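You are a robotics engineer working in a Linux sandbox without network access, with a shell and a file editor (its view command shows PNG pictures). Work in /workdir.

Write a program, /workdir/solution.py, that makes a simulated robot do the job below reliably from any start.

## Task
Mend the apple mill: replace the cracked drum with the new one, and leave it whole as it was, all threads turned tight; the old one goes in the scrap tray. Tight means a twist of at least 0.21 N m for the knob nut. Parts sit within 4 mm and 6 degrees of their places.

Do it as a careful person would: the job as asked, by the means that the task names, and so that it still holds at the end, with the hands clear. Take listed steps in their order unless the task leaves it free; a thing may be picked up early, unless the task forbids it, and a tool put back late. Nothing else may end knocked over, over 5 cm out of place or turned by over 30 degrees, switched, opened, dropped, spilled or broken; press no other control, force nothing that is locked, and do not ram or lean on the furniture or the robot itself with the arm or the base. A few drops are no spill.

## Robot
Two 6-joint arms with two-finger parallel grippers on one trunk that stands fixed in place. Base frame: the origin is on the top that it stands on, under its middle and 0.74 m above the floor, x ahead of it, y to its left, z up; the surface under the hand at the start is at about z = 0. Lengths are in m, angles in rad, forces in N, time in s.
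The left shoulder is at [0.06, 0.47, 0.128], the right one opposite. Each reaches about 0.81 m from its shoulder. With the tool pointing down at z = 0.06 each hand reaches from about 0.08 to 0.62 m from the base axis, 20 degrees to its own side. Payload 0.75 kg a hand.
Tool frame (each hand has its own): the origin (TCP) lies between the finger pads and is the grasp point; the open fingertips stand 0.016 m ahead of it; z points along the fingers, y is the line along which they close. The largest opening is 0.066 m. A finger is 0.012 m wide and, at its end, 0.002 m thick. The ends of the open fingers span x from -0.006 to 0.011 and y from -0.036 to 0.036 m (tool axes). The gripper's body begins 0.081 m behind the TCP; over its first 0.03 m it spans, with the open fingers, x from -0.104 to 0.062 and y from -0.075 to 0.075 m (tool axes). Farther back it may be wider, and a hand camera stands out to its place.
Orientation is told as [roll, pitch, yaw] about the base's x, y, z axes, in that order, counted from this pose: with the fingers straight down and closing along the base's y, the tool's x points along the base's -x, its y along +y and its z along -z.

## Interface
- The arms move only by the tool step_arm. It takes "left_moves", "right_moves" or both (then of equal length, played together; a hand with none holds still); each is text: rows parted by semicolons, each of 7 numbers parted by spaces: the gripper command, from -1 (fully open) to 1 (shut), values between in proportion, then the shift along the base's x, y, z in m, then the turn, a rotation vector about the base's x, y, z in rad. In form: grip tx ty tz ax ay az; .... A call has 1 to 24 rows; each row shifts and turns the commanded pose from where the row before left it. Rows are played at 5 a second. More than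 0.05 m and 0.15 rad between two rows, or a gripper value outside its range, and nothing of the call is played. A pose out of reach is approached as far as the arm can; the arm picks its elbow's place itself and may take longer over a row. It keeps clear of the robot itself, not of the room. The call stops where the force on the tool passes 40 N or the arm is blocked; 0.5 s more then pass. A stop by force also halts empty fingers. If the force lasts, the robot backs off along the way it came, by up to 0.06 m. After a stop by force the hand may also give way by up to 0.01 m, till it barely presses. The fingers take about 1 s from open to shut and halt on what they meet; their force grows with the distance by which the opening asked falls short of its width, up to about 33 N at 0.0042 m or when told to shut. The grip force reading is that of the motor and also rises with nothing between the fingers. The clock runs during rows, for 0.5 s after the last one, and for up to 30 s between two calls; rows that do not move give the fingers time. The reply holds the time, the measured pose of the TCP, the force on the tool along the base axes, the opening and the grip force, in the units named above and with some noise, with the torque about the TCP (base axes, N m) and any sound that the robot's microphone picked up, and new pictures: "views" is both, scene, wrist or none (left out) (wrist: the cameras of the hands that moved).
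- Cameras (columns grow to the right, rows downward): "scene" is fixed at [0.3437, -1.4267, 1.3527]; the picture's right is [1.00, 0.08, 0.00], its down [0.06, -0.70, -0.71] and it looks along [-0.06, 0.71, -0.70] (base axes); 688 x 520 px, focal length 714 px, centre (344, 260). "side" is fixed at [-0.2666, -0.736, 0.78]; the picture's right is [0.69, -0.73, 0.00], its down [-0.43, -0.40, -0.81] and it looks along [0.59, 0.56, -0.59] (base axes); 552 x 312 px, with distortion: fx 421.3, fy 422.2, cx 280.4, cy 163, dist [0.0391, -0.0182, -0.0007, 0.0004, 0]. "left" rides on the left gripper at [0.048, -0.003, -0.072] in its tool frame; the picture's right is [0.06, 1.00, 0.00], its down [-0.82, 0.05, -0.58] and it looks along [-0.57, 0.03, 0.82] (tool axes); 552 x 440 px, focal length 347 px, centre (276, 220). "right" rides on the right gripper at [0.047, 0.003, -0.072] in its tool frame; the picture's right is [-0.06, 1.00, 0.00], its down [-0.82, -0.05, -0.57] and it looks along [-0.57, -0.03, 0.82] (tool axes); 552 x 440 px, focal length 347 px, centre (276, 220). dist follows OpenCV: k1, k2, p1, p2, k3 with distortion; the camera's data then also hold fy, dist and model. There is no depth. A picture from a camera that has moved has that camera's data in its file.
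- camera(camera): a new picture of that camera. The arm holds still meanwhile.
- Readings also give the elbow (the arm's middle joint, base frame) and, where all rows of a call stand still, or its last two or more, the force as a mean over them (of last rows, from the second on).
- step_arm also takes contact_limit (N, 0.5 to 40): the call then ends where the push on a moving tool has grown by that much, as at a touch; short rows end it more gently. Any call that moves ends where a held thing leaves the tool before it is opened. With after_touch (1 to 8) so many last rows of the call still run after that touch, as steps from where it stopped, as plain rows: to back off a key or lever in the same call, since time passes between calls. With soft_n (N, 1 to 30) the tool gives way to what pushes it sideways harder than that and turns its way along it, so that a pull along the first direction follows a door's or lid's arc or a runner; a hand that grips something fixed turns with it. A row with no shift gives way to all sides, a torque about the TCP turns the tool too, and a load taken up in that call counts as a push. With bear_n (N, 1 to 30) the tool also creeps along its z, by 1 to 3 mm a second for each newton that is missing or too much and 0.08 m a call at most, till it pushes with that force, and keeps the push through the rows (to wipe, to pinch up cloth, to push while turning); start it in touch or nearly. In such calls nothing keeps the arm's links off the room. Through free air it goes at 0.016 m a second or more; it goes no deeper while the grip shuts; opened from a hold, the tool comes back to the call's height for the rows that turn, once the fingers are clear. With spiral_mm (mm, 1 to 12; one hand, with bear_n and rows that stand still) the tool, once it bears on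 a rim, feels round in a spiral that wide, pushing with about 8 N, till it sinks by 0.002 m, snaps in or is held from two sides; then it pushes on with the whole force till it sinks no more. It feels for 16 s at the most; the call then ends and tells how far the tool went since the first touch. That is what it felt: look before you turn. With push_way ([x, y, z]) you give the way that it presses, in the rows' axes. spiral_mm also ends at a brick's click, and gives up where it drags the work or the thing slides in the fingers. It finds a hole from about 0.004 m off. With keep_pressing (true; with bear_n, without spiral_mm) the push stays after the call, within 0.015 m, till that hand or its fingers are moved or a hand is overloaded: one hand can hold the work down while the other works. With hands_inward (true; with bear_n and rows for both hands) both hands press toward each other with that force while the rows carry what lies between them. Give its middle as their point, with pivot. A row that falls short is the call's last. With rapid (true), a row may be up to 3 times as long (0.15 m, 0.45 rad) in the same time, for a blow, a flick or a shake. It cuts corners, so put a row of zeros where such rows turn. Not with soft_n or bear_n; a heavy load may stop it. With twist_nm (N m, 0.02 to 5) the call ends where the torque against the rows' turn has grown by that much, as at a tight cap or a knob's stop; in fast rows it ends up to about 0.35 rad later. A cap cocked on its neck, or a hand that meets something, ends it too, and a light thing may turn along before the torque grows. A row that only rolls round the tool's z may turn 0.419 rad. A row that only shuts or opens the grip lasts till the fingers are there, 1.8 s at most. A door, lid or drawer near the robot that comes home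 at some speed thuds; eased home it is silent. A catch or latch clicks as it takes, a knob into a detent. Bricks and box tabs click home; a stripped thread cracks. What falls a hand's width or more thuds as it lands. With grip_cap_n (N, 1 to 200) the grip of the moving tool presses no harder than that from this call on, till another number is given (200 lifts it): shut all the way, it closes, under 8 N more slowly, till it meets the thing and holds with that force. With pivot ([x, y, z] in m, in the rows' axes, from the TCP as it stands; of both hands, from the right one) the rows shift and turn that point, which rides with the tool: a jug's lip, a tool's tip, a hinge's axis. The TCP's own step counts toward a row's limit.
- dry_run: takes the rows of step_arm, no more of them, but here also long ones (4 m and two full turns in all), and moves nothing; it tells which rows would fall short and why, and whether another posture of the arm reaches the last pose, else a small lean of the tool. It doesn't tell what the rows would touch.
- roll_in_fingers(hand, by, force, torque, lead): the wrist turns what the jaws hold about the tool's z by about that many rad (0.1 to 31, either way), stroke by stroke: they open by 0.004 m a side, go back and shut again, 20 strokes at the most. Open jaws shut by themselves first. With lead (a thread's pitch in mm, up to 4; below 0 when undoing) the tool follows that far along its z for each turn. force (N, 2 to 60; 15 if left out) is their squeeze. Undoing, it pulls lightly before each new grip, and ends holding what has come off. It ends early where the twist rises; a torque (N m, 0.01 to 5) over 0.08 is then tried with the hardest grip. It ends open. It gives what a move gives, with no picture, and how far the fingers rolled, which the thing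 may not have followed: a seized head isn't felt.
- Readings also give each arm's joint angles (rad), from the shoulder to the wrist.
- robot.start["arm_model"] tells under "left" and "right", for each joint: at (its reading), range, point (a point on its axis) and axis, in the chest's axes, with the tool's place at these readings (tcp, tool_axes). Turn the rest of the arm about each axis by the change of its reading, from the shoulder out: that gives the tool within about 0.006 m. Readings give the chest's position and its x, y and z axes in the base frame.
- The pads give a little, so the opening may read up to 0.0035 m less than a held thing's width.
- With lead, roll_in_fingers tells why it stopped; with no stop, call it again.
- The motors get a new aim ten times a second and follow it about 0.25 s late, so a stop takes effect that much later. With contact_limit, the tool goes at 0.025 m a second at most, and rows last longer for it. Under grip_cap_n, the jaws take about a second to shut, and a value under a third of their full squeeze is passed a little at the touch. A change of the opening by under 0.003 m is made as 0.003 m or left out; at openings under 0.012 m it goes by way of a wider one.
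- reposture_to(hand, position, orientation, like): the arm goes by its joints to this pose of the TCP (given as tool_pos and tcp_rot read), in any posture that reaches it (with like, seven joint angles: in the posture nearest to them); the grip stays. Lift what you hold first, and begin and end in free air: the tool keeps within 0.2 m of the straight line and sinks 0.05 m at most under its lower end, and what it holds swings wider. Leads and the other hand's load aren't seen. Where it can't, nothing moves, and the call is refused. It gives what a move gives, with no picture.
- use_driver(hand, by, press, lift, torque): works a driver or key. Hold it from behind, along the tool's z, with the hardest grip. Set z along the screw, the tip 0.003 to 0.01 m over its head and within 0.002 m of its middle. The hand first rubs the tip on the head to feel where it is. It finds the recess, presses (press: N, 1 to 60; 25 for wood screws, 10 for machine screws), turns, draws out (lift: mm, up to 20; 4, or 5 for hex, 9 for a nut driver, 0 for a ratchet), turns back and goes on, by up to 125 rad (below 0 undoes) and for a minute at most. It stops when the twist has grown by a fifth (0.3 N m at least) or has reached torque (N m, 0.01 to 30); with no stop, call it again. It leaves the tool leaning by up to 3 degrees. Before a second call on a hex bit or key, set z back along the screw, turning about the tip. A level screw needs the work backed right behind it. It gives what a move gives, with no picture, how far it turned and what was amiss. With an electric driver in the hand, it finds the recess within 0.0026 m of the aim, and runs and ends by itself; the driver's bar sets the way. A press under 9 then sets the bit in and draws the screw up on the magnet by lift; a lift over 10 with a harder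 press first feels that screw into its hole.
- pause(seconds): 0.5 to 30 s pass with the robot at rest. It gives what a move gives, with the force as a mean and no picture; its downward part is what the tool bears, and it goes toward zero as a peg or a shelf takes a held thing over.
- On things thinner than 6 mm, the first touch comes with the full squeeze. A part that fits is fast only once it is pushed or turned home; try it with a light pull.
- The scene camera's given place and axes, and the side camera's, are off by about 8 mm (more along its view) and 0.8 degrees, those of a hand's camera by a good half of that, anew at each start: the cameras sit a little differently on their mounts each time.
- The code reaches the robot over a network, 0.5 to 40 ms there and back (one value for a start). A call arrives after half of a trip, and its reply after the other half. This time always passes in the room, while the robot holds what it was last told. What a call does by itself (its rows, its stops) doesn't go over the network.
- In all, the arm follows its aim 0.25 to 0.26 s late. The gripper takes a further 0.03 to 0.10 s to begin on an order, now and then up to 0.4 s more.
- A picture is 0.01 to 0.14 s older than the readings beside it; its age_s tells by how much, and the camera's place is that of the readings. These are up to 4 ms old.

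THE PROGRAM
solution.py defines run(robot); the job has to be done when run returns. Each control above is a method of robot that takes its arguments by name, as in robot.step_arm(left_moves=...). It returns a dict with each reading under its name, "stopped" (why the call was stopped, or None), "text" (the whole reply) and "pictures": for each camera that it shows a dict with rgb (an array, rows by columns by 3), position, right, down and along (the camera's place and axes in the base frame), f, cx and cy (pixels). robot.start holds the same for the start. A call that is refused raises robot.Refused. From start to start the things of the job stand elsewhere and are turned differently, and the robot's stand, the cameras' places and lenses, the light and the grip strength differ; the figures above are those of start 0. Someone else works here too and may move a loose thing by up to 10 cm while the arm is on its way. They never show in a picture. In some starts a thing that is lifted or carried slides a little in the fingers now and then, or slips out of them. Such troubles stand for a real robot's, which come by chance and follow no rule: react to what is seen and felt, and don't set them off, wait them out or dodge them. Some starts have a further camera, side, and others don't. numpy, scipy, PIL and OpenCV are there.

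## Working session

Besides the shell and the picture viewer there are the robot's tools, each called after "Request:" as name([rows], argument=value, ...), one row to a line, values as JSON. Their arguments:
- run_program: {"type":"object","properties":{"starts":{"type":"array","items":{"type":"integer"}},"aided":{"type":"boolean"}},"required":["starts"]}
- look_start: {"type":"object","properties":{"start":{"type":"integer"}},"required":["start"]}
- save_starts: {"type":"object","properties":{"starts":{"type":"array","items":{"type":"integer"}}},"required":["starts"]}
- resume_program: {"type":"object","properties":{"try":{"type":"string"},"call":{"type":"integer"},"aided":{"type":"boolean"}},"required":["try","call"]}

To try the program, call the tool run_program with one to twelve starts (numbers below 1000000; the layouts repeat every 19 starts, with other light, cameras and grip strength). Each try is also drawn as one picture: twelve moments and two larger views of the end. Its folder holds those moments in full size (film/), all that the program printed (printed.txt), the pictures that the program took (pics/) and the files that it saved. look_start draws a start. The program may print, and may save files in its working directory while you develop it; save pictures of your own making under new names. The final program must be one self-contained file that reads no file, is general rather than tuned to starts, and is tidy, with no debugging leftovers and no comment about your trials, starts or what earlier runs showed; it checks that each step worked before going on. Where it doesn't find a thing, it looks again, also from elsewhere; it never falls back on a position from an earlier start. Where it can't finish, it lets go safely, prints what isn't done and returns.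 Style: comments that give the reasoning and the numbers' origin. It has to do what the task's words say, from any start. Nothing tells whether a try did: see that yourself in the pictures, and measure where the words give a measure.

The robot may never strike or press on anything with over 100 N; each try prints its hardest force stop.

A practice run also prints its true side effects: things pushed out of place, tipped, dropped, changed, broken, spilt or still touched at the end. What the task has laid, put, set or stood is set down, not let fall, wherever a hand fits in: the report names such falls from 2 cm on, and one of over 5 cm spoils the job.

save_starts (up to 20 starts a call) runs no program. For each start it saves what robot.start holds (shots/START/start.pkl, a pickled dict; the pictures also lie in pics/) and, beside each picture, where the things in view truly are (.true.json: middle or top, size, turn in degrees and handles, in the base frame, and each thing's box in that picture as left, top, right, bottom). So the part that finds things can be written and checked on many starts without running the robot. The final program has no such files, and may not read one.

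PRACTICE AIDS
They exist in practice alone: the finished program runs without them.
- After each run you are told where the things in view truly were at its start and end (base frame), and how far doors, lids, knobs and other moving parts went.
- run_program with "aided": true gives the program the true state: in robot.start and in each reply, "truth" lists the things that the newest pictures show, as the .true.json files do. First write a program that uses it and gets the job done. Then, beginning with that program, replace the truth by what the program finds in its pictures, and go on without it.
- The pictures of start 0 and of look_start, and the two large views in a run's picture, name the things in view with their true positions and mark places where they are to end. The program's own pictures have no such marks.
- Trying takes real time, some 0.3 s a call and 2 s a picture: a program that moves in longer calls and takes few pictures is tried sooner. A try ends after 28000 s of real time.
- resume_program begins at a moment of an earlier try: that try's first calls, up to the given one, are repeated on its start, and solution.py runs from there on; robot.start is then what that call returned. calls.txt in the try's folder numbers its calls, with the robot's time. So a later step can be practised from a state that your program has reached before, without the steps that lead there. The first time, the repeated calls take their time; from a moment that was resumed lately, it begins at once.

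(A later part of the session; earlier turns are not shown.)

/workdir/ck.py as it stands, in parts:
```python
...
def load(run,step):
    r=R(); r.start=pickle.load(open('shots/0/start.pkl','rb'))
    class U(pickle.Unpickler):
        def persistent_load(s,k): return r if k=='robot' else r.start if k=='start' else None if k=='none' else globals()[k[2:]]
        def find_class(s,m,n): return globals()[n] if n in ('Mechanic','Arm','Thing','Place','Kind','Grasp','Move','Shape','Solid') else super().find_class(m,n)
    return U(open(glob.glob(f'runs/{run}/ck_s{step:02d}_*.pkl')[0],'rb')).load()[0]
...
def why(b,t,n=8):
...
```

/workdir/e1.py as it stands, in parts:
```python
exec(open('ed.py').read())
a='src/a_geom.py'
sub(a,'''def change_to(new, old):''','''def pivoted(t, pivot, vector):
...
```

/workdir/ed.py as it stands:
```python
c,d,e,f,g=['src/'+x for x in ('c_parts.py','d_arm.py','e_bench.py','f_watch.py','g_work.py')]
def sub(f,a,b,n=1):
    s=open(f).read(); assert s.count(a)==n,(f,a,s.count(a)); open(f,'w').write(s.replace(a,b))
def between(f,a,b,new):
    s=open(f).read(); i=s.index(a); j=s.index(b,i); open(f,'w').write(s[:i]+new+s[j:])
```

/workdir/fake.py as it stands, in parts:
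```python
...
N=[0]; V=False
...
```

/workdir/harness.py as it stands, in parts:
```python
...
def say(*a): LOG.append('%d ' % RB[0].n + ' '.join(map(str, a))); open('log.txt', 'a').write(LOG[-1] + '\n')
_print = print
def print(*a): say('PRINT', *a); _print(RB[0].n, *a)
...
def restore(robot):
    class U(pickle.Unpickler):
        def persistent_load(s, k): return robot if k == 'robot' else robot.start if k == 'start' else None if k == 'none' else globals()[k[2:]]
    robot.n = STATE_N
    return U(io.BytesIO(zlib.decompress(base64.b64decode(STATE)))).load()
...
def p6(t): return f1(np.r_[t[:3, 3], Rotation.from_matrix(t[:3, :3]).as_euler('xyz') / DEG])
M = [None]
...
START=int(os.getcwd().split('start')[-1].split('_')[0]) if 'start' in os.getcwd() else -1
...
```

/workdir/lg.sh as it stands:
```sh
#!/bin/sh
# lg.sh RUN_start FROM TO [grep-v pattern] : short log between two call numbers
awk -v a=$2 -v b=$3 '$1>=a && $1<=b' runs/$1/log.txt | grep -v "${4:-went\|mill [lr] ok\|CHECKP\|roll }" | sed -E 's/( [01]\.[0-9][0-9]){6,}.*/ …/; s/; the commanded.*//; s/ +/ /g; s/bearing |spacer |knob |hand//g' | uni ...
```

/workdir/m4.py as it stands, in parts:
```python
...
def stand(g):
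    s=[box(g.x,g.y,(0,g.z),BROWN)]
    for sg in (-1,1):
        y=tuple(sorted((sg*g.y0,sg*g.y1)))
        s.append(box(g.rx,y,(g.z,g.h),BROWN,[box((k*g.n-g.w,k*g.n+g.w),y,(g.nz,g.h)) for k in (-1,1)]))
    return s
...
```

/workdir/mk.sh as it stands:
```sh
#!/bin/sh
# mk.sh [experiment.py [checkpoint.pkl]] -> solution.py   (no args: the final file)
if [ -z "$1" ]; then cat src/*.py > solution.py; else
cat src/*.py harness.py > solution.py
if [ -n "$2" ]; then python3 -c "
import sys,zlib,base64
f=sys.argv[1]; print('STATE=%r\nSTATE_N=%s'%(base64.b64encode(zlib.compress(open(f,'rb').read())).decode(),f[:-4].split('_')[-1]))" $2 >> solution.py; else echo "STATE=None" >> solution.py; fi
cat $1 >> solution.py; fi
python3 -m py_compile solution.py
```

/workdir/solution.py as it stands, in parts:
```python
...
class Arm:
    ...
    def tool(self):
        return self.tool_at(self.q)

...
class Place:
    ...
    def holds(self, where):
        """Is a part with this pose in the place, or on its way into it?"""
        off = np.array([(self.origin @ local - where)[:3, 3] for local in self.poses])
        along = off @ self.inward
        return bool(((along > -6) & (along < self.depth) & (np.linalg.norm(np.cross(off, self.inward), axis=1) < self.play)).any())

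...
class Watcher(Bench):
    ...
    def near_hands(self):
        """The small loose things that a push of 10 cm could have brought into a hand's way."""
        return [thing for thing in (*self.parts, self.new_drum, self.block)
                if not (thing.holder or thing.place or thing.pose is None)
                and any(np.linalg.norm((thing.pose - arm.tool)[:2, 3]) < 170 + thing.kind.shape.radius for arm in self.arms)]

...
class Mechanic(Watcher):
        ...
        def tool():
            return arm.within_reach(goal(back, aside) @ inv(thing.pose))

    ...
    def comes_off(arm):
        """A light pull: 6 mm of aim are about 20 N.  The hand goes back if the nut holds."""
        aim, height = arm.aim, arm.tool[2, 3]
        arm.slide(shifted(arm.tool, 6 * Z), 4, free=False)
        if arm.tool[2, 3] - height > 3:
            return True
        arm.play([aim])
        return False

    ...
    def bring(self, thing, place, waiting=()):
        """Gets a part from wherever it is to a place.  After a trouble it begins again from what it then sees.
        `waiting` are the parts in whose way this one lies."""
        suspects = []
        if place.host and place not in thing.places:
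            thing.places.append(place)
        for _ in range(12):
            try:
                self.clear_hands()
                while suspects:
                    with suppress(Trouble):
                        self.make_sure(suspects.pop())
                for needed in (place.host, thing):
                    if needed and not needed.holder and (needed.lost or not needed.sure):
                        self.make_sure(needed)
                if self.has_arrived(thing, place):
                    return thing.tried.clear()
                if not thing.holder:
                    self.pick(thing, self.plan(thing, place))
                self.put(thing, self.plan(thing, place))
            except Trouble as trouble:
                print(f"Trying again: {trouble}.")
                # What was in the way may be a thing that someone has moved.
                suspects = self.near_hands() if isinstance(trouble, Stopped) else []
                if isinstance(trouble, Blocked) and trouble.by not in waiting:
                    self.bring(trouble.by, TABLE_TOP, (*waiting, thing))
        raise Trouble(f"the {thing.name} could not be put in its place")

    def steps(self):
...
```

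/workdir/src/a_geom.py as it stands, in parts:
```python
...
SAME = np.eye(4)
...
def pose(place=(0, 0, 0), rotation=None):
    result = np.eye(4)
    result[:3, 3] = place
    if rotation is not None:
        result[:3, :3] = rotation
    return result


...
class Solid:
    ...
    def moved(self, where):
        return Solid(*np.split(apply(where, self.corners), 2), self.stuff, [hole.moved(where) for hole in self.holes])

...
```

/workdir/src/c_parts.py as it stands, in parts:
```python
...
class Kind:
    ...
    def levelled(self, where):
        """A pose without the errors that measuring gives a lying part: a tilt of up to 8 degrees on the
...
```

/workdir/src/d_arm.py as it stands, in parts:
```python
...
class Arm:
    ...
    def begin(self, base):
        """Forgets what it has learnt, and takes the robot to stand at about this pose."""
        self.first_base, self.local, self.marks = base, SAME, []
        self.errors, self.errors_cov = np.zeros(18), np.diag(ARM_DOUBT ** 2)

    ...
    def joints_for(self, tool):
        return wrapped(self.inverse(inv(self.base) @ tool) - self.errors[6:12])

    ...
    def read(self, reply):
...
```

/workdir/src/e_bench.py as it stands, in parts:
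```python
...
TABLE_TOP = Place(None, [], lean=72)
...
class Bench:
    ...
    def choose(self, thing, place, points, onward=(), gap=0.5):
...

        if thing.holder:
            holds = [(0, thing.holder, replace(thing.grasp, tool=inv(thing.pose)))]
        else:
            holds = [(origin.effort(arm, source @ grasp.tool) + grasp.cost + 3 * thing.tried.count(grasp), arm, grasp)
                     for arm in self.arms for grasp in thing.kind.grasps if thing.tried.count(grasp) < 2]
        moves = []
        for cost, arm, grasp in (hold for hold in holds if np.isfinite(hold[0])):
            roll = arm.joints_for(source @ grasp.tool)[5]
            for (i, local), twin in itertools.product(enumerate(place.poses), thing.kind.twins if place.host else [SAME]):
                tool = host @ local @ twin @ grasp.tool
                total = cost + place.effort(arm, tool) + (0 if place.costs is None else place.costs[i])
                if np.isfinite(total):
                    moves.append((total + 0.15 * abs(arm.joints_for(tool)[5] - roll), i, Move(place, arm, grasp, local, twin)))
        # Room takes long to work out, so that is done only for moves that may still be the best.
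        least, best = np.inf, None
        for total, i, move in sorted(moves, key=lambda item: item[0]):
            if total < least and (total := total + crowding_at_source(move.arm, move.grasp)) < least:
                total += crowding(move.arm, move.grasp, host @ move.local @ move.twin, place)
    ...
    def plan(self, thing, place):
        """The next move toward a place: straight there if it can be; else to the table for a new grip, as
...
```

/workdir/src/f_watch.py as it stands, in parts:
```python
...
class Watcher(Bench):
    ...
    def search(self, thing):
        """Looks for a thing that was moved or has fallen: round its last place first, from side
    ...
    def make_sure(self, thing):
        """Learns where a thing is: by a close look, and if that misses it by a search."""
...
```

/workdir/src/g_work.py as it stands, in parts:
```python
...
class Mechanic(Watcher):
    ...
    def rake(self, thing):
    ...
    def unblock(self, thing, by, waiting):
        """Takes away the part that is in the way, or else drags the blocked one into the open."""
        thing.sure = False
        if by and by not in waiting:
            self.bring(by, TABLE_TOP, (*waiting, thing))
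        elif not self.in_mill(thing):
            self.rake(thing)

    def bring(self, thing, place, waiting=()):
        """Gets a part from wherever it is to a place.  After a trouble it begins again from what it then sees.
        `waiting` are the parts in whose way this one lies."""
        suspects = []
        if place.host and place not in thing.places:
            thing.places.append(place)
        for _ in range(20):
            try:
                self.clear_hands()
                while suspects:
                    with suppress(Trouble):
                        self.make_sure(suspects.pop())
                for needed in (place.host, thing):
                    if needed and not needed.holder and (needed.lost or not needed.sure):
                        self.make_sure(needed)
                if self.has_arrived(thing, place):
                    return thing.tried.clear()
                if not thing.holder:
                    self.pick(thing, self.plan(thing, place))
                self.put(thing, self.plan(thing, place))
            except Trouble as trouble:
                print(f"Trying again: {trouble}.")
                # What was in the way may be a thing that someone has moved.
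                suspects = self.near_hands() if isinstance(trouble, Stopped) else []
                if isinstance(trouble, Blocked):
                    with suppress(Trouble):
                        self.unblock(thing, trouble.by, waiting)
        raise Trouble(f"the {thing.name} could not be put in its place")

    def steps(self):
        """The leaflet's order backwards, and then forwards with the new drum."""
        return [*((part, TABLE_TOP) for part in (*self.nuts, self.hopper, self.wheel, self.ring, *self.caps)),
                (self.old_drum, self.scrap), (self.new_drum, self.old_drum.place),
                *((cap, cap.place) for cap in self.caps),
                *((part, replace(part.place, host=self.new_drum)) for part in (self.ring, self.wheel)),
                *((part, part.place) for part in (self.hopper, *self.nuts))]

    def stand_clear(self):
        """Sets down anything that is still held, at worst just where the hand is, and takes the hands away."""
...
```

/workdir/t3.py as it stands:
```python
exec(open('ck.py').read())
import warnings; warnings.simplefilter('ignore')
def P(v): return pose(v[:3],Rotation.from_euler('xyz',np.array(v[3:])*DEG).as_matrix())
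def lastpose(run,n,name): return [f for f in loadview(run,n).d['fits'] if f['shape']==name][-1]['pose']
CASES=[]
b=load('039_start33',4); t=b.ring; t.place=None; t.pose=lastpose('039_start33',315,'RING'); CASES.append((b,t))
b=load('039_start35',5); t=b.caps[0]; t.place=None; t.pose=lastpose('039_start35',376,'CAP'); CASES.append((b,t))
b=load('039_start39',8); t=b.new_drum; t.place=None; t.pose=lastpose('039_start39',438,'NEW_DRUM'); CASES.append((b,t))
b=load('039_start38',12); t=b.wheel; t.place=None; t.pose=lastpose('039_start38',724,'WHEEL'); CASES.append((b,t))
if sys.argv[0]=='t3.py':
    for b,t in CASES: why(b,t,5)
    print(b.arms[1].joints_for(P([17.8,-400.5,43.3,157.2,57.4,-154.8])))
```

```bash
cd /workdir && cat > t5.py <<'EOF'
exec(open('t3.py').read())
b,t=CASES[2]; why(b,t,6); print(p6(t.kind.levelled(t.pose)), p6(b.stand.pose))
b,t=CASES[1]; why(b,t,4); print(p6(t.kind.levelled(t.pose)), p6(b.stand.pose))
EOF
python3 t5.py; ./lg.sh 039_start39 425 445 | cut -c1-200 | head -30
```

```text
new drum [-142.0, 279.0, 29.0, 179.0, -57.0, 124.0] place None 189 reachable
  2.3 left 0.8 [-0.21, 0.33, -0.92] [(2, 'drum stand'), (14, 'bearing cap')] table 14.1
  2.3 left 0.8 [-0.21, 0.33, -0.92] [(2, 'drum stand'), (14, 'bearing cap')] table 14.1
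  2.2 left 1.2 [-0.42, 0.17, -0.89] [(2, 'drum stand'), (13, 'bearing cap')] table 13.0
  2.1 left 1.2 [-0.42, 0.17, -0.89] [(2, 'drum stand'), (13, 'bearing cap')] table 13.1
  2.1 left 1.2 [0.01, 0.46, -0.89] [(2, 'drum stand'), (13, 'bearing cap')] table 12.9
  2.1 left 1.2 [0.01, 0.46, -0.89] [(2, 'drum stand'), (13, 'robot')] table 13.1
[-142.0, 279.0, 29.0, 180.0, -57.0, 123.0] [-101.0, 270.0, -0.0, 0.0, 0.0, 34.0]
bearing cap [-42.0, 107.0, 8.0, -73.0, 1.0, -176.0] place None 42 reachable
  -2.6 left 2.0 [0.52, -0.22, -0.82] [(-3, 'drum stand'), (1, 'bearing cap')] table 1.0
  -3.1 left 1.7 [0.28, -0.26, -0.92] [(-3, 'drum stand'), (2, 'bearing cap')] table 2.0
  -3.1 left 1.8 [0.28, -0.26, -0.92] [(-3, 'drum stand'), (2, 'bearing cap')] table 1.8
  -3.7 left 0.9 [0.03, -0.29, -0.96] [(-4, 'drum stand'), (0, 'mill')] table 3.0
[-42.0, 107.0, 8.0, -73.0, 1.0, -176.0] [-126.0, 155.0, 0.0, 0.0, 0.0, -150.0]
426 search new drum
434 find NEW_DRUM [-142.1 279.8 29.4 -0.3 -10.0 123.6] …
434 inspect new drum
438 see new drum ok 0.69/304 0.78 WIDE d [-0.4 -0.6 -0.4 -83.4 125.2 98.8] err [-0.8 -0.2 -0.1] y-146.0 t34 …
438 PRINT Trying again: no arm can take the new drum where it is to go.
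438 inspect new drum
440 see new drum ok 0.82/371 0.81 d [0.2 -0.1 -0.1 -0.2 -0.2 0.1] err [-0.6 -0.3 -0.2] y-146.0 t34 …
440 PRINT Trying again: no arm can take the new drum where it is to go.
440 inspect new drum
442 see new drum ok 0.79/344 0.78 d [-0.0 -0.1 -0.3 -0.2 -0.2 -0.0] err [-0.7 -0.5 -0.4] y-146.0 t34 …
442 PRINT Trying again: no arm can take the new drum where it is to go.
442 inspect new drum
444 see new drum ok 0.81/363 0.80 d [-0.0 0.2 0.1 0.4 0.3 0.1] err [-0.7 -0.3 -0.3] y-146.0 t34 …
444 PRINT Trying again: no arm can take the new drum where it is to go.
444 inspect new drum
```

```bash
cd /workdir && cat > p1.py <<'EOF'
exec(open('ed.py').read())
sub(e,'''            roll = arm.joints_for(source @ grasp.tool)[5]
            for (i, local), twin in itertools.product(enumerate(place.poses), thing.kind.twins if place.host else [SAME]):
''','''            roll, twins = arm.joints_for(source @ grasp.tool)[5], thing.kind.twins
            if place.host is None and place.poses:
                # The table's poses face every way, so the twin with the most upright tool is enough.
                twins = [min(twins, key=lambda twin: round((place.poses[0] @ twin @ grasp.tool)[2, 2], 2))]
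            for (i, local), twin in itertools.product(enumerate(place.poses), twins):
''')
EOF
python3 p1.py; cat > t5.py <<'EOF'
exec(open('t3.py').read())
for b,t in CASES:
    t.tried=[]
    for pl in [TABLE_TOP]+([b.old_drum.places[0]] if t is b.new_drum else []):
        try: m=b.plan(t,pl); print(t.name,'plan',m.arm.name,m.place.host and m.place.host.name,p6(t.pose@m.grasp.tool),m.grasp.cost)
        except Trouble as e: print(t.name,e)
EOF
python3 t5.py
cat > exp19.py <<'EOF'
def run(robot):
    robot=begin(robot); b,M[0],k0,steps=restore(robot)
    part,place=steps[k0-1]; part.tried=[]; part.sure=False
    try:
        if START in (33,35):
            b.make_sure(part); say('RAKE'); b.rake(part)
        b.bring(part,place); print('OK')
    except Exception as e: say('FAILED',traceback.format_exc()[-1500:]); _print('FAILED',repr(e))
    b.stand_clear()
EOF
./mk.sh exp19.py runs/039_start33/ck_s05_338.pkl
```

```text
spacer ring plan right None [4.0, -103.0, 20.0, 166.0, 29.0, -115.0] 0.0
bearing cap no hand gets at the bearing cap
new drum plan left None [-121.0, 288.0, 40.0, -157.0, -0.0, 33.0] 10
new drum plan left mill [-121.0, 288.0, 40.0, -157.0, -0.0, 33.0] 10
handwheel plan right None [29.0, -390.0, 44.0, 167.0, -20.0, -131.0] 0.0
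```

Request:
resume_program(try="039_start33", call=338, aided=true)

```text
start 33: the program ran to its end; ended at 1004 s after 80 calls; force stops 0; side effects: none; picture: runs/040_start33/film.png
truly, at the start (base frame, m): new drum middle [0.073, 0.249, 0.03], turned 14.0 degrees; handwheel middle [0.155, -0.114, 0.09], turned 90.0 degrees; bearing cap middle [0.155, 0.048, 0.104], turned -90.0 degrees; bearing cap middle [0.155, -0.068, 0.104], turned -90.0 degrees; wooden hopper middle [0.155, -0.01, 0.146], turned -90.0 degrees; knob nut middle [0.191, 0.048, 0.166], turned -90.0 degrees; knob nut middle [0.119, -0.068, 0.166], turned -90.0 degrees; cracked drum middle [0.155, -0.027, 0.09], turned -90.0 degrees; scrap tray inside top [0.33, 0.25, 0.004], turned -90.0 degrees; leaflet middle [0.5, -0.414, 0.133], turned -78.0 degrees; scrap tray middle [0.33, 0.25, 0.013], turned -90.0 degrees; drum stand middle [0.131, 0.254, 0.018], turned -71.0 degrees; slotted block middle [0.13, -0.272, 0.009], turned -90.0 degrees
truly, at the end (base frame, m): new drum middle [0.073, 0.249, 0.03], turned 14.0 degrees; spacer ring middle [0.047, -0.166, 0.012], turned -89.0 degrees; handwheel middle [0.275, -0.203, 0.049], turned -90.0 degrees; bearing cap middle [0.155, 0.048, 0.104], turned -90.0 degrees; bearing cap middle [0.155, -0.068, 0.104], turned -90.0 degrees; wooden hopper middle [0.466, -0.075, 0.028], turned -180.0 degrees; knob nut middle [0.317, 0.042, 0.04], turned -89.0 degrees; knob nut middle [0.332, -0.061, 0.04], turned 135.0 degrees; cracked drum middle [0.155, -0.028, 0.09], turned -90.0 degrees; scrap tray inside top [0.33, 0.25, 0.004], turned -90.0 degrees; leaflet middle [0.5, -0.414, 0.133], turned -78.0 degrees;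 scrap tray middle [0.33, 0.25, 0.013], turned -90.0 degrees; slotted block middle [0.13, -0.272, 0.009], turned -90.0 degrees; drum stand middle [0.131, 0.254, 0.018], turned -71.0 degrees
364 Trying again: no hand gets at the spacer ring.
414 OK
```

```bash
cd /workdir && cat lg.sh && grep -v "  went\|  mill " runs/040_start33/log.txt | cut -c1-190 | head -70
```

```text
#!/bin/sh
# lg.sh RUN_start FROM TO [grep-v pattern] : short log between two call numbers
awk -v a=$2 -v b=$3 '$1>=a && $1<=b' runs/$1/log.txt | grep -v "${4:-went\|mill [lr] ok\|CHECKP\|roll }" | sed -E 's/( [01]\.[0-9][0-9]){6,}.*/ …/; s/; the commanded.*//; s/ +/ /g; s/bearing |spacer |knob |hand//g' | uniq | cut -c1-170
338  inspect spacer ring
342   see spacer ring ok 0.62/39 0.64  d [0.1 0.2 -0.3 -0.1 -0.3 0.1] err [0.8 -0.2 -0.7] y-18.0 t90 
342 RAKE
346   see spacer ring ok 0.62/46 0.62  d [-0.1 0.1 0.3 -0.3 -0.3 0.5] err [0.7 -0.1 -0.4] y-18.0 t90 
349   push miss [0.8 1.5 2.5 0.3 -0.1 -0.1] F [0.9 -0.8 11.8]
350   push miss [-0.8 1.2 -0.6 0.5 -0.1 -0.1] F [3.9 6.4 -2.9]
353  search spacer ring
360   find RING [1.1 -91.5 9.3 1.0 6.5 161.6] 0.57 0.54 0.36 0.22 0.25 0.29 0.32 0.24 0.21 0.35 0.36 0.19 0.62 0.54
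360  inspect spacer ring
364   see spacer ring ok 0.61/39 0.63  d [0.1 -1.0 2.1 0.8 -0.4 -0.1] err [0.2 -0.5 -0.6] y-18.0 t90 
364 PRINT Trying again: no hand gets at the spacer ring.
368   see spacer ring ok 0.53/49 0.54  d [-0.8 0.3 -0.4 -0.5 -1.4 0.6] err [-0.6 -0.3 -1.0] y-18.0 t90 
371   push miss [1.3 1.7 1.2 0.4 -0.4 -0.0] F [0.2 0.3 3.0]
372   push miss [-0.6 2.6 2.5 0.4 -0.2 0.1] F [-1.2 6.0 -5.0]
375  search spacer ring
382   find RING [59.5 -129.1 10.6 0.5 0.1 150.6] 0.61 0.57 0.61 0.60 0.09 0.26 0.13 0.28 0.18 0.28 0.17 0.25 0.00 0.00
382  inspect spacer ring
386   see spacer ring ok 0.58/36 0.61  d [0.8 -0.2 2.0 0.4 -0.3 0.6] err [1.3 -0.3 0.6] y-28.0 t90 
386  choose spacer ring -> table right from [58.0 -133.5 22.6 -179.8 20.0 -118.7] e3.1 to [-113.5 -156.1 21.9 180.0 20.0 180.0] e0.6 2.2s
390   see spacer ring ok 0.75/58 0.78  d [-0.1 1.7 -2.4 -0.7 -0.6 0.1] err [1.1 1.3 -1.7] y-28.0 t90 
393   see spacer ring ok 0.75/83 0.77  d [-0.3 -0.3 0.7 0.6 1.3 0.0] err [0.9 1.1 -1.1] y-28.0 t90 
395   closed 22.5 F 32
396   push miss [0.2 -0.4 0.2 -0.0 -0.1 -0.1] F [-0.4 0.1 -5.9]
396  choose spacer ring -> table right from [57.9 -131.5 42.1 179.9 19.6 -118.5] e1.4 to [-113.7 -156.1 22.3 180.0 20.0 180.0] e0.6 0.4s
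400   held spacer ring ok 0.79/72 0.80  d [1.3 -0.0 -0.5 -1.0 0.1 0.5] err [1.1 0.2 -1.0] y-90.0 t89 
404   held spacer ring ok 0.82/76 0.82  d [-0.2 0.0 0.4 -0.1 0.3 0.1] err [0.2 0.2 -1.4] y-90.0 t89 
406   push miss [-0.7 0.8 0.4 0.2 -0.1 0.2] F [0.8 1.6 3.1]
407   push miss [0.2 -0.9 -0.8 -0.1 -0.0 0.2] F [0.3 -2.2 3.2]
408   push miss [0.6 0.5 3.0 0.2 -0.1 0.5] F [-1.0 -3.8 13.9]
409   push miss [0.7 0.4 5.8 0.4 -0.2 0.2] F [0.0 -8.1 21.5]
414   see spacer ring ok 0.78/62 0.80  d [-0.1 0.2 0.3 2.2 0.6 0.4] err [-0.1 0.6 -2.0] y-89.0 t90 
414 PRINT OK
```

```bash
cd /workdir && ./mk.sh exp19.py runs/039_start35/ck_s06_407.pkl
```

```text
(no output)
```

Request:
resume_program(try="039_start35", call=407, aided=true)

```text
start 35: the program ran to its end; ended at 1202 s after 178 calls; force stops 0; side effects: none; picture: runs/041_start35/film.png
truly, at the start (base frame, m): new drum middle [0.051, 0.129, 0.028], turned 20.0 degrees; handwheel middle [0.255, -0.064, 0.09], turned 90.0 degrees; bearing cap middle [0.255, 0.098, 0.104], turned -90.0 degrees; bearing cap middle [0.255, -0.018, 0.104], turned -90.0 degrees; wooden hopper middle [0.255, 0.04, 0.146], turned -90.0 degrees; knob nut middle [0.291, 0.098, 0.166], turned -90.0 degrees; knob nut middle [0.219, -0.018, 0.166], turned -90.0 degrees; cracked drum middle [0.255, 0.023, 0.09], turned -90.0 degrees; scrap tray inside top [0.43, 0.3, 0.004], turned -90.0 degrees; scrap tray middle [0.43, 0.3, 0.013], turned -90.0 degrees; drum stand middle [0.127, 0.194, 0.018], turned -59.0 degrees; leaflet middle [0.502, -0.206, 0.133], turned -93.0 degrees; slotted block middle [0.23, -0.222, 0.009], turned -90.0 degrees
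truly, at the end (base frame, m): new drum middle [0.276, 0.327, 0.023], turned 90.0 degrees; spacer ring middle [0.34, -0.168, 0.012], turned 90.0 degrees; handwheel middle [0.288, -0.361, 0.049], turned 180.0 degrees; bearing cap middle [0.328, 0.443, 0.014], turned -180.0 degrees; bearing cap middle [0.255, -0.019, 0.104], turned -90.0 degrees; wooden hopper middle [0.039, -0.226, 0.028], turned -135.0 degrees; knob nut middle [0.415, 0.099, 0.04], turned 180.0 degrees; knob nut middle [0.116, -0.106, 0.04], turned -90.0 degrees; cracked drum middle [0.255, 0.021, 0.09], turned -90.0 degrees; scrap tray inside top [0.43, 0.3, 0.004], turned -90.0 degrees; scrap tray middle [0.43, 0.3, 0.013], turned -90.0 degrees; leaflet middle [0.502, -0.206, 0.133], turned -93.0 degrees; slotted block middle [0.23, -0.222, 0.009], turned -90.0 degrees
437 Trying again: the new drum is in the way to the bearing cap.
581 OK
```

```bash
cd /workdir && ./lg.sh 041_start35 400 600 | grep -v "push miss\|held " | head -70
```

```text
407 inspect cap
411 see cap ok 0.76/120 0.78 d [1.6 0.5 -0.9 0.0 -0.7 0.4] err [1.6 1.5 0.9] y-86.0 t73 
411 RAKE
416 see cap ok 0.69/84 0.77 d [0.3 0.1 -0.2 0.2 -1.0 0.2] err [1.8 1.6 0.7] y-86.0 t73 
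423 search cap
433 find CAP [-93.6 103.2 9.5 -94.4 -0.8 -176.1] …
433 inspect cap
437 see cap ok 0.67/72 0.69 d [-2.4 -1.8 -2.3 -4.5 -1.2 -0.2] err [-0.1 -0.6 0.2] y-85.0 t90 
437 PRINT Trying again: the new drum is in the way to the cap.
437 inspect new drum
444 see new drum ok 0.17/14 0.64 WIDE d [-7.1 11.9 2.4 -0.8 -2.2 13.7] err [0.8 1.1 -0.9] y35.0 t12 …
444 choose new drum -> table left from [-223.7 97.8 35.2 -179.4 4.6 -146.1] e0.0 to [29.2 278.3 33.8 168.7 0.0 -90.0] e0.2 1.1s
450 see new drum ok 0.66/319 0.68 d [-0.8 -0.9 0.8 -0.6 1.3 0.9] err [-0.2 0.4 -0.5] y35.0 t12 
453 see new drum ok 0.58/342 0.57 d [-0.1 0.3 -0.7 0.5 -0.3 0.1] err [-0.3 0.7 -1.0] y35.0 t12 
455 closed 45.6 F 33
456 choose new drum -> table left from [-223.7 100.0 51.4 179.5 3.8 -144.5] e0.0 to [29.2 278.3 33.9 168.7 0.0 -90.0] e0.2 0.1s
474 see new drum ok 0.65/307 0.65 d [-4.4 0.2 -0.1 0.6 -12.2 -0.1] err [1.9 2.2 0.2] y90.0 t11 
474 inspect new drum
479 see new drum ok 0.71/307 0.70 d [-0.3 -1.1 0.7 -0.5 0.8 -0.2] err [1.6 1.1 0.8] y90.0 t11 …
479 inspect cap
483 see cap ok 0.65/69 0.65 d [0.1 0.2 -0.1 0.0 -0.1 -0.1] err [-0.1 -0.3 0.1] y-90.0 t90 
483 choose cap -> table left from [-130.3 85.5 20.5 179.8 -0.2 3.6] e0.0 to [281.3 205.1 20.4 180.0 0.0 90.0] e0.0 2.4s
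488 see cap ok 0.76/84 0.78 d [-1.1 -0.1 -1.2 0.3 0.2 0.3] err [-1.1 -0.4 -1.2] y-90.0 t90 
491 see cap ok 0.75/103 0.73 d [-0.1 0.0 0.1 -0.1 -0.2 0.1] err [-1.2 -0.3 -1.1] y-90.0 t90 
498 closed 27.8 F 34
499 choose cap -> table left from [-133.6 87.5 35.4 -178.9 0.1 4.5] e0.0 to [281.3 203.5 20.8 180.0 0.0 90.0] e0.0 1.8s
518 see cap ok 0.72/108 0.73 d [0.1 0.8 2.5 0.5 -0.2 -0.2] err [1.5 2.0 3.1] y0.0 t90 
518 choose cap -> table left from [282.5 200.0 20.1 179.7 -30.3 90.3] e3.0 to [40.6 147.1 92.4 180.0 60.0 90.0] e6.3 1.2s
522 see cap ok 0.65/88 0.66 d [0.4 -1.2 -1.0 -0.5 0.2 -0.1] err [1.9 0.7 2.0] y0.0 t90 
525 see cap ok 0.67/105 0.68 d [-0.1 0.4 -0.1 0.2 -0.1 0.2] err [1.8 1.2 2.0] y0.0 t90 
530 closed 27.8 F 33
531 choose cap -> table left from [281.8 198.4 34.6 -179.8 -30.4 90.0] e3.3 to [40.6 150.1 93.8 180.0 60.0 90.0] e6.3 0.9s
550 see cap ok 0.72/91 0.73 d [0.5 -0.9 -1.6 0.8 -0.4 2.0] err [0.5 1.0 -2.0] y-89.0 t90 
550 choose cap -> table left from [48.4 135.0 92.9 -179.6 44.6 2.5] e3.2 to [73.2 449.4 20.2 -180.0 -45.0 -90.0] e3.2 0.7s
555 see cap ok 0.62/71 0.62 d [-0.8 -0.2 1.5 -0.1 0.5 -0.3] err [-0.2 0.7 -0.7] y-89.0 t90 
558 see cap ok 0.60/85 0.60 d [0.1 0.5 0.6 0.1 0.4 -0.7] err [-0.1 1.0 -0.2] y-89.0 t90 
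560 closed 13.5 F 33
561 choose cap -> table left from [47.6 136.1 110.7 -179.0 46.0 2.1] e3.4 to [73.2 449.5 20.7 -180.0 -45.0 -90.0] e3.2 0.5s
581 see cap ok 0.69/78 0.71 d [-0.3 1.2 0.2 1.4 -0.1 -0.4] err [1.1 4.5 2.0] y-180.0 t0 
581 PRINT OK
```

```bash
cd /workdir && cat > moved.py <<'EOF'
"""moved.py RUN_start name : when a thing's true centre changed (aided)"""
import sys,glob,pickle,numpy as np
last=None
for f in sorted(glob.glob(f'runs/{sys.argv[1]}/view_*.pkl')):
    d=pickle.load(open(f,'rb'))
    for t in d['truth'] or []:
        if t['name']==sys.argv[2] and 'centre' in t:
            c=np.r_[np.array(t['centre'])*1000-d['m'],t['yaw']]
            if last is None or abs(c-last[1]).max()>1.5: print('between',last and last[0],d['n'],c.round())
            last=(d['n'],c)
EOF
python3 moved.py 039_start36 leaflet | head; grep -h "find LEAFLET" runs/039_start36/log.txt | cut -c1-120
```

```text
between None 10 [ 271. -245.  133.  -99.]
between 407 420 [ 296. -254.  133. -104.]
58   find LEAFLET [265.0 -243.1 -4.6 -1.6 -0.2 -98.5] 0.59 0.58 0.48 0.50 0.23 0.28 0.20 0.16 0.20 0.14 0.19 0.20 0.21 0
```

```bash
cd /workdir && ./lg.sh 039_start35 895 1000 | grep -v "push miss" | head -70
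```

```text
896 !! step_arm None heard: thud
901 PRINT Trying again: the fingers closed to 0 mm, which is not the nut's width.
903 inspect nut
908 see nut NO 0.09/15 0.09 d [0.0 0.0 0.0 0.0 0.0 0.0] err [-72.0 -116.0 7.3] y-108.0 t0 0.05 0.07 0.09 0.09
911 see nut NO 0.04/8 0.04 d [0.0 0.0 0.0 0.0 0.0 0.0] err [-72.0 -116.0 7.3] y-108.0 t0 0.02 0.02 0.03 0.04
911 search nut
919 find NUT None …
926 find NUT [48.9 -208.0 5.9 -76.8 65.8 103.9] …
926 inspect nut
934 see nut ok 0.56/106 0.48 d [-1.2 1.4 3.2 2.1 2.0 -1.2] err [0.5 -1.1 2.3] y88.0 t83 0.56 0.56 0.54 0.55
934 PRINT Trying again: no arm can take the nut where it is to go.
934 inspect nut
937 see nut ok 0.53/101 0.55 d [-0.1 -0.1 0.3 -0.2 -0.2 0.0] err [0.5 -1.3 2.4] y88.0 t83 0.53 0.53 0.45 0.47
937 PRINT Trying again: no arm can take the nut where it is to go.
937 inspect nut
939 see nut ok 0.52/98 0.52 d [-0.1 0.1 0.0 1.2 0.1 -0.2] err [0.4 -1.1 2.5] y88.0 t83 0.52 0.51 0.41 0.45
939 PRINT Trying again: no arm can take the nut where it is to go.
939 inspect nut
942 see nut ok 0.48/82 0.47 d [-1.7 1.9 -3.8 -19.7 -0.6 1.5] err [-1.4 1.4 -1.6] y88.0 t83 0.46 0.47 0.48 0.44
942 choose nut -> table right from [2.8 -206.2 23.7 173.0 -6.7 179.8] e0.1 to [-166.9 -203.7 25.2 157.5 -6.9 -112.5] e0.9 2.0s
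946 see nut ok 0.52/83 0.53 d [-0.2 -1.4 2.8 0.9 -0.0 0.5] err [-1.6 -0.5 1.2] y88.0 t83 
949 see nut ok 0.46/108 0.45 d [-0.3 -0.3 2.3 3.7 -0.2 -0.3] err [-1.9 -0.9 3.3] y88.0 t83 
953 closed 14.6 F 32
954 choose nut -> table right from [0.8 -210.8 44.7 168.8 -6.7 -179.1] e0.3 to [-167.3 -203.8 24.6 157.5 -6.9 -112.5] e0.9 0.8s
959 held nut ok 0.51/111 0.53 d [-3.2 -0.2 2.4 -1.8 2.5 0.4] err [0.4 1.2 2.2] y153.0 t83 
963 held nut ok 0.43/104 0.50 d [3.4 0.1 -2.6 -9.6 -1.8 -0.0] err [-1.7 -2.4 2.9] y154.0 t85 
963 PRINT Trying again: the nut has shifted in the fingers.
963 choose nut -> table right from [-168.4 -208.0 50.1 159.5 -4.5 -113.3] e0.7 to [-169.6 -202.7 24.5 168.9 -6.2 -112.6] e0.3 0.8s
967 held nut ok 0.53/115 0.55 d [-3.5 -0.1 2.7 9.2 2.0 0.0] err [-1.0 2.2 2.7] y155.0 t83 
971 held nut ok 0.51/109 0.52 d [0.2 -0.0 -0.1 -0.2 -0.1 0.0] err [-0.5 1.6 1.3] y154.0 t85 
980 see nut NO 0.38/76 0.36 d [0.0 0.0 0.0 0.0 0.0 0.0] err [0.6 0.9 2.3] y153.0 t83 
980 inspect nut
984 see nut ok 0.54/101 0.55 d [-0.2 -0.5 0.3 3.6 9.0 -2.1] err [-0.1 0.7 2.7] y153.0 t83 0.53 0.52 0.51 0.54
984 choose nut -> table right from [-175.4 -200.9 22.2 166.7 -22.2 72.8] e1.2 to [-222.2 -176.8 44.9 180.0 60.0 180.0] e5.8 1.1s
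988 see nut ok 0.61/126 0.64 d [-4.5 -1.4 -0.5 -2.9 -6.8 1.3] err [-4.4 -0.8 2.2] y153.0 t83 
991 see nut ok 0.65/148 0.56 d [0.6 2.0 0.4 -1.2 -1.9 -0.0] err [-4.0 1.3 2.9] y153.0 t83 
993 closed 14.6 F 33
994 choose nut -> table right from [-179.6 -199.9 40.1 156.5 -20.3 78.1] e1.5 to [-223.2 -176.8 45.6 180.0 60.0 180.0] e5.8 0.8s
995 !! step_arm stopped in row 11 (right ): the held thing left the tool
996 PRINT Trying again: the nut has slipped out of the fingers.
1000 search nut
```

```bash
cd /workdir && ./lg.sh 039_start35 855 901 "mill [lr] ok\|CHECKP" | cut -c1-150 | head -50; echo ======; ./lg.sh 039_start36 403 422 "mill [lr] ok\|CHECKP" | cut -c1-150| head -30
```

```text
858 went r [-138.6 -146.8 122.7 179.8 0.2 -22.1] miss [1.2 2.3 1.9 0.2 0.1 -0.2]
859 see nut ok 0.78/91 0.78 d [-0.8 1.5 1.2 0.1 -0.0 -0.6] err [-0.8 0.4 2.3] y-90.0 t0 
862 see nut ok 0.66/101 0.67 d [-0.3 -0.1 -0.5 -0.1 0.0 -0.0] err [-1.1 0.4 1.9] y-90.0 t0 
864 closed 29.4 F 33
865 push miss [-0.3 -2.5 -1.6 -0.5 0.1 0.1] F [-0.3 0.1 -6.3]
865 choose nut -> mill right from [-141.5 -148.2 91.1 179.2 0.2 -22.7] e0.0 to [-36.1 -57.7 197.5 180.0 0.0 -67.5] e0.2 0.3s
868 went r [-36.1 -57.7 236.7 180.0 0.0 -67.5] miss [-0.3 0.6 0.0 -0.2 0.1 0.3]
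869 held nut ok 0.64/77 0.64 d [0.7 -0.6 0.6 0.4 0.7 -0.3] err [-0.1 1.1 -0.8] y-134.0 t1 
870 roll -1.985 tq -0.04 lag -0.005 z 236.6 open 29.4 [0.6 3.3 0.3]
877 held nut ok 0.44/56 0.43 d [-0.5 0.2 -0.1 -0.1 -0.4 -0.1] err [-0.6 0.8 -0.1] y-21.0 t0 
883 held nut NO 0.41/52 0.40 d [0.0 0.0 0.0 0.0 0.0 0.0] err [-0.2 0.1 0.0] y-21.0 t0 
889 held nut ok 0.43/54 0.43 d [0.3 -0.0 0.1 0.0 0.3 0.3] err [-0.6 0.2 -1.0] y-21.0 t1 
890 push miss [-1.6 0.4 7.4 0.9 -0.0 0.2] F [2.4 8.2 17.1]
891 push miss [-1.0 0.8 7.1 1.1 -0.3 0.2] F [1.5 7.2 17.6]
892 roll 5.500 tq 0.02 lag 0.014 z 210.0 open 29.4 [0.2 -1.2 13.0]
893 push miss [-1.1 -0.7 -3.1 -0.4 0.3 -0.1] F [-3.9 -12.4 -6.4]
896 !! step_arm None heard: thud
901 PRINT Trying again: the fingers closed to 0 mm, which is not the nut's width.
======
403 went r [-28.7 -58.0 166.0 180.0 0.0 180.0] miss [-0.3 1.0 -0.3 0.1 -0.3 -0.1]
404 see cap ok 0.85/133 0.00 d [-0.4 0.0 0.5 0.0 -0.1 -0.0] err [-0.5 0.0 0.5] y-90.0 t0 
407 see cap ok 0.82/148 0.00 d [-0.0 0.0 -0.2 0.1 -0.0 0.0] err [-0.5 0.1 0.4] y-90.0 t0 
409 closed 13.5 F 32
410 push miss [0.1 0.3 -2.8 -0.1 -0.2 -0.2] F [0.8 2.5 -8.3]
410 choose cap -> table right from [-29.1 -58.3 171.0 -179.7 0.1 -179.9] e0.0 to [129.3 9.9 26.6 180.0 0.0 90.0] e0.0 0.5s
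411 !! step_arm stopped in row 9 (right ): the held thing left the tool
412 PRINT Trying again: the cap has slipped out of the fingers.
416 search cap
419 went r [44.6 -144.8 325.0 -180.0 10.0 -90.0] miss [0.4 1.1 1.1 0.2 -0.2 -0.1]
422 went r [-48.5 -91.0 325.0 180.0 10.0 -150.0] miss [-0.8 0.9 1.6 0.2 -0.1 0.1]
```

```bash
cd /workdir && ./lg.sh 039_start36 422 440 | cut -c1-150| head -8; grep -n "^41[0-9]\|^ *41[0-9]" runs/039_start36/calls.txt | cut -c1-260 | head -12; cat > thr.py <<'EOF'
import glob,re,numpy as np
rows=[]
for d in sorted(glob.glob('runs/03[6-9]_*')+glob.glob('runs/0[4-9]*_*')):
    try: L=open(d+'/log.txt').read().split('\n')
    except: continue
    for i,l in enumerate(L):
        if 'roll 5.500' in l and 'push miss' in L[i-1] and 'push miss' in L[i+1]:
            z=float(re.search(r' z ([\d.]+)',l)[1]); m=re.search(r'miss \[(.*?)\] F \[(.*?)\]',L[i+1]); nxt=' '.join(L[i+2:i+4])
            m0=re.search(r'miss \[(.*?)\] F \[(.*?)\]',L[i-1])
            rows.append((z-198,float(m0[1].split()[2]),6+float(m[1].split()[2]),float(m[2].split()[2]),'off' if 'roll -5.5' in nxt else 'thud' if 'thud' in nxt else 'held',d[5:],l.split()[0]))
a=np.array([r[:4] for r in rows if r[4]=='held']); print(len(a),'held: rise z, push miss, lift, Fz\n',np.percentile(a,[0,5,50,95,100],axis=0).round(1))
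for r in rows:
    if r[4]!='held' or r[0]>9: print(np.round(r[:4],1),*r[4:])
EOF
python3 thr.py | head -30
```

```text
423 find CAP [177.3 -12.5 6.0 -91.3 1.5 173.3] …
423 inspect cap
427 see cap ok 0.80/109 0.80 d [-0.5 -0.8 0.7 -1.2 1.9 0.3] err [0.2 -0.2 -0.3] y84.0 t90 
427 choose cap -> table right from [172.2 -26.8 20.3 -179.9 29.8 173.6] e1.4 to [52.8 -376.8 54.6 180.0 -60.0 90.0] e5.8 1.7s
431 see cap ok 0.68/78 0.68 d [-0.3 0.1 -0.0 0.1 -0.3 0.1] err [-0.1 -0.1 -0.3] y84.0 t90 
434 see cap ok 0.72/98 0.72 d [0.1 -0.1 -0.2 -0.1 -0.2 0.0] err [0.1 -0.2 -0.5] y84.0 t90 
439 closed 27.7 F 33
440 push miss [-1.3 -1.7 -4.8 -0.3 0.6 -0.1] F [2.1 2.5 -8.7]
410:410 783.1 s step_arm
411:411 786.3 s step_arm
412:412 787.0 s reposture_to
413:413 787.8 s step_arm
414:414 788.9 s step_arm
415:415 791.0 s step_arm
416:416 793.0 s step_arm
417:417 795.5 s step_arm
418:418 800.2 s step_arm
419:419 801.0 s reposture_to
68 held: rise z, push miss, lift, Fz
 [[  3.2  -0.5  -0.2 -27.5]
 [  4.3  -0.    0.  -25.3]
 [  6.3   1.6   0.1 -13. ]
 [  9.    2.9   0.2  -9.8]
 [ 10.3   8.    0.2  -4.9]]
[  9.6   1.3   0.2 -19. ] held 036_start10 853
[ 6.3  6.   4.3 -4. ] off 036_start5 882
[  9.7   1.2   0.1 -18.5] held 038_start21 844
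[ 7.3  7.5  4.  -4.8] off 038_start22 869
[ 10.3   1.9   0.1 -17.1] held 038_start23 1000
[ 9.5  1.9 -0.2 -9.8] held 038_start27 833
[14.2  9.4  5.8 -5.7] off 039_start34 871
[12.   7.1  2.9 -6.4] thud 039_start35 892
```

```bash
cd /workdir && cat > thr2.py <<'EOF'
import glob,re,numpy as np
rows=[]
for d in sorted(glob.glob('runs/03[6-9]_*')+glob.glob('runs/0[4-9]*_*')):
    try: L=open(d+'/log.txt').read().split('\n')
    except: continue
    for i,l in enumerate(L):
        if 'roll -5.500' in l and 'closed' in L[i-1] and 'push miss' in L[i+1]:
            m=re.search(r'miss \[(.*?)\] F \[(.*?)\]',L[i+1]); lift=6+float(m[1].split()[2]); rows.append((lift,float(m[2].split()[2]),d[5:],l.split()[0],L[i+2][:60]))
a=np.array([r[0] for r in rows]); print(np.histogram(a,[-2,0,.3,.6,1,1.5,2,2.5,3,3.5,4,5,6,9]))
for r in rows:
    if .6<r[0]<3.6: print(np.round(r[:2],1),*r[2:])
EOF
python3 thr2.py | head -30
```

```text
(array([ 39, 428,   2,   0,   0,   0,   0,   2,   2,   5,  24,  19,  29]), array([-2. ,  0. ,  0.3,  0.6,  1. ,  1.5,  2. ,  2.5,  3. ,  3.5,  4. ,
        5. ,  6. ,  9. ]))
[ 3.3 -4.1] 039_start30 123 125   push miss [-0.8 0.8 -3.9 0.1 0.0 0.1] F [-6.1 10.0 -5.
[ 2.9 -3.7] 039_start35 120 127   closed 29.4 F 33
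[ 2.8 -6.5] 039_start36 114 121   closed 31.4 F 33
[ 3.2 -7.4] 039_start38 128 130   push miss [-0.1 -0.6 -0.7 -0.4 0.2 0.1] F [-6.5 -14.3 
```

```bash
cd /workdir && cat > p1.py <<'EOF'
exec(open('ed.py').read())
sub(g,'''        """A light pull: 6 mm of aim are about 20 N.  The hand goes back if the nut holds."""''',
'''        """A light pull: 6 mm of aim are about 20 N.  A free nut follows by half of that at least, the
        rest being the arm's friction; one in its thread hardly gives, and the hand goes back."""''')
sub(g,"        if arm.tool[2, 3] - height > 3:","        if arm.tool[2, 3] - height > 1.5:")
sub(f,'''        """The small loose things that a push of 10 cm could have brought into a hand's way."""
        return [thing for thing in (*self.parts, self.new_drum, self.block)''','''        """The low loose things that a push of 10 cm could have brought into a hand's way."""
        return [thing for thing in (*self.parts, self.new_drum, self.block, self.stand)''')
sub(g,'''                # What was in the way may be a thing that someone has moved.
                suspects = self.near_hands() if isinstance(trouble, Stopped) else []
                if isinstance(trouble, Blocked):
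                    with suppress(Trouble):
                        self.unblock(thing, trouble.by, waiting)
''','''                if isinstance(trouble, Blocked):
                    with suppress(Trouble):
                        self.unblock(thing, trouble.by, waiting)
                # What stopped a hand may be a thing that someone has moved, and a dragged part may have moved one.
                suspects = self.near_hands() if isinstance(trouble, Stopped) or any(arm.grip == 1 and not arm.held for arm in self.arms) and thing.lost else []
''')
sub(g,"isinstance(trouble, Stopped) or any(arm.grip == 1 and not arm.held for arm in self.arms) and thing.lost else []","isinstance(trouble, (Stopped, Blocked)) else []")
s=open('src/a_geom.py').read()
open('src/a_geom.py','w').write('''"""Mends the apple mill: takes it apart, lays the cracked drum in the scrap tray, fits the new
drum, puts everything back where it was and tightens both knob nuts.

The arms' readings are off by some mm and degrees, and the parts fit to less than a mm.  So
everything is reckoned in the frame of the mill, which is bolted down:

* Seeing: the shapes of the things are fitted to the edges in the hand cameras' pictures.  Each
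  sight of the mill also corrects what an arm believes of its own joints and camera.
* Planning: arm, grasp, parking spot and way are chosen anew for every move, by reach and by the
  room among the things where they were last seen.
* Handling: a part is lined up by sight, put in with a look after each short push, and seen to
  sit before the next one is begun.  A part that has slipped or was moved is searched for and
  taken again, by way of the table if it has to be stood up first.
"""

'''+s)
EOF
python3 p1.py && ./mk.sh && wc solution.py && grep -n -i "start [0-9]\|trial\|earlier run\|debug\|TODO\|truth\|open(" solution.py | head; sed -n '/def clear_hands/,/def steps/p' solution.py
(timeout 500 python3 fake.py 0,3,5,8 7 0.04 0.01 > o1.txt 2>&1 &); timeout 500 python3 fake.py 1,2,9,14 7 0.04 0.01 > o2.txt 2>&1; sleep 20; cut -c1-330 o1.txt o2.txt | head -20
```

```text
  2184  14422 113303 solution.py
    def clear_hands(self):
        """Gets the hands out of whatever a move that failed has left them in."""
        for arm in self.arms:
            if arm.has_dropped():
                arm.held.lost = True
                self.let_go(arm)
            elif arm.held and arm.held.place:
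                self.withdraw(arm)
            elif not arm.held and arm.grip == 1:
                arm.open_to(arm.opening + 12)
            if not arm.held and arm.grip > -1:
                self.back_off(arm)

    def unblock(self, thing, by, waiting):
        """Takes away the part that is in the way, or else drags the blocked one into the open."""
        thing.sure = False
        if by and by not in waiting:
            self.bring(by, TABLE_TOP, (*waiting, thing))
        elif not self.in_mill(thing):
            self.rake(thing)

    def bring(self, thing, place, waiting=()):
        """Gets a part from wherever it is to a place.  After a trouble it begins again from what it then sees.
        `waiting` are the parts in whose way this one lies."""
        suspects = []
        if place.host and place not in thing.places:
            thing.places.append(place)
        for _ in range(20):
            try:
                self.clear_hands()
                while suspects:
                    with suppress(Trouble):
                        self.make_sure(suspects.pop())
                for needed in (place.host, thing):
                    if needed and not needed.holder and (needed.lost or not needed.sure):
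                        self.make_sure(needed)
                if self.has_arrived(thing, place):
                    return thing.tried.clear()
                if not thing.holder:
                    self.pick(thing, self.plan(thing, place))
                self.put(thing, self.plan(thing, place))
            except Trouble as trouble:
                print(f"Trying again: {trouble}.")
                if isinstance(trouble, Blocked):
                    with suppress(Trouble):
                        self.unblock(thing, trouble.by, waiting)
                # What stopped a hand may be a thing that someone has moved, and a dragged part may have moved one.
                suspects = self.near_hands() if isinstance(trouble, (Stopped, Blocked)) else []
        raise Trouble(f"the {thing.name} could not be put in its place")

    def steps(self):
0 7 DONE n=651 ['drop knob nut r2', 'drop knob nut r0', 'drop handwheel r1', 'move knob nut', 'drop bearing cap r3', 'cap>table', 'cap>table', 'drop knob nut r2', 'nut>table', 'nut>table'] 56s
3 10 DONE n=439 ['drop new drum r0', 'move slotted block', 'move slotted block'] 26s
5 12 DONE n=477 ['move slotted block', 'move hopper', 'drop bearing cap r2', 'cap>table', 'move spacer ring'] 27s
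8 15 DONE n=415 [] 23s
1 8 DONE n=422 [] 23s
2 9 DONE n=523 ['drop knob nut r1', 'move slotted block', 'drop hopper r0', 'drop spacer ring r0', 'drop knob nut r0', 'move slotted block'] 33s
9 16 DONE n=539 ['drop handwheel r2', 'drop bearing cap r3', 'cap>table', 'cap>table', 'drop bearing cap r0', 'drop spacer ring r0'] 36s
14 21 DONE n=650 ['drop knob nut r2', 'drop knob nut r0', 'drop knob nut r1', 'drop spacer ring r0', 'drop spacer ring r1', 'drop spacer ring r1', 'drop knob nut r0', 'nut>table'] 116s
```

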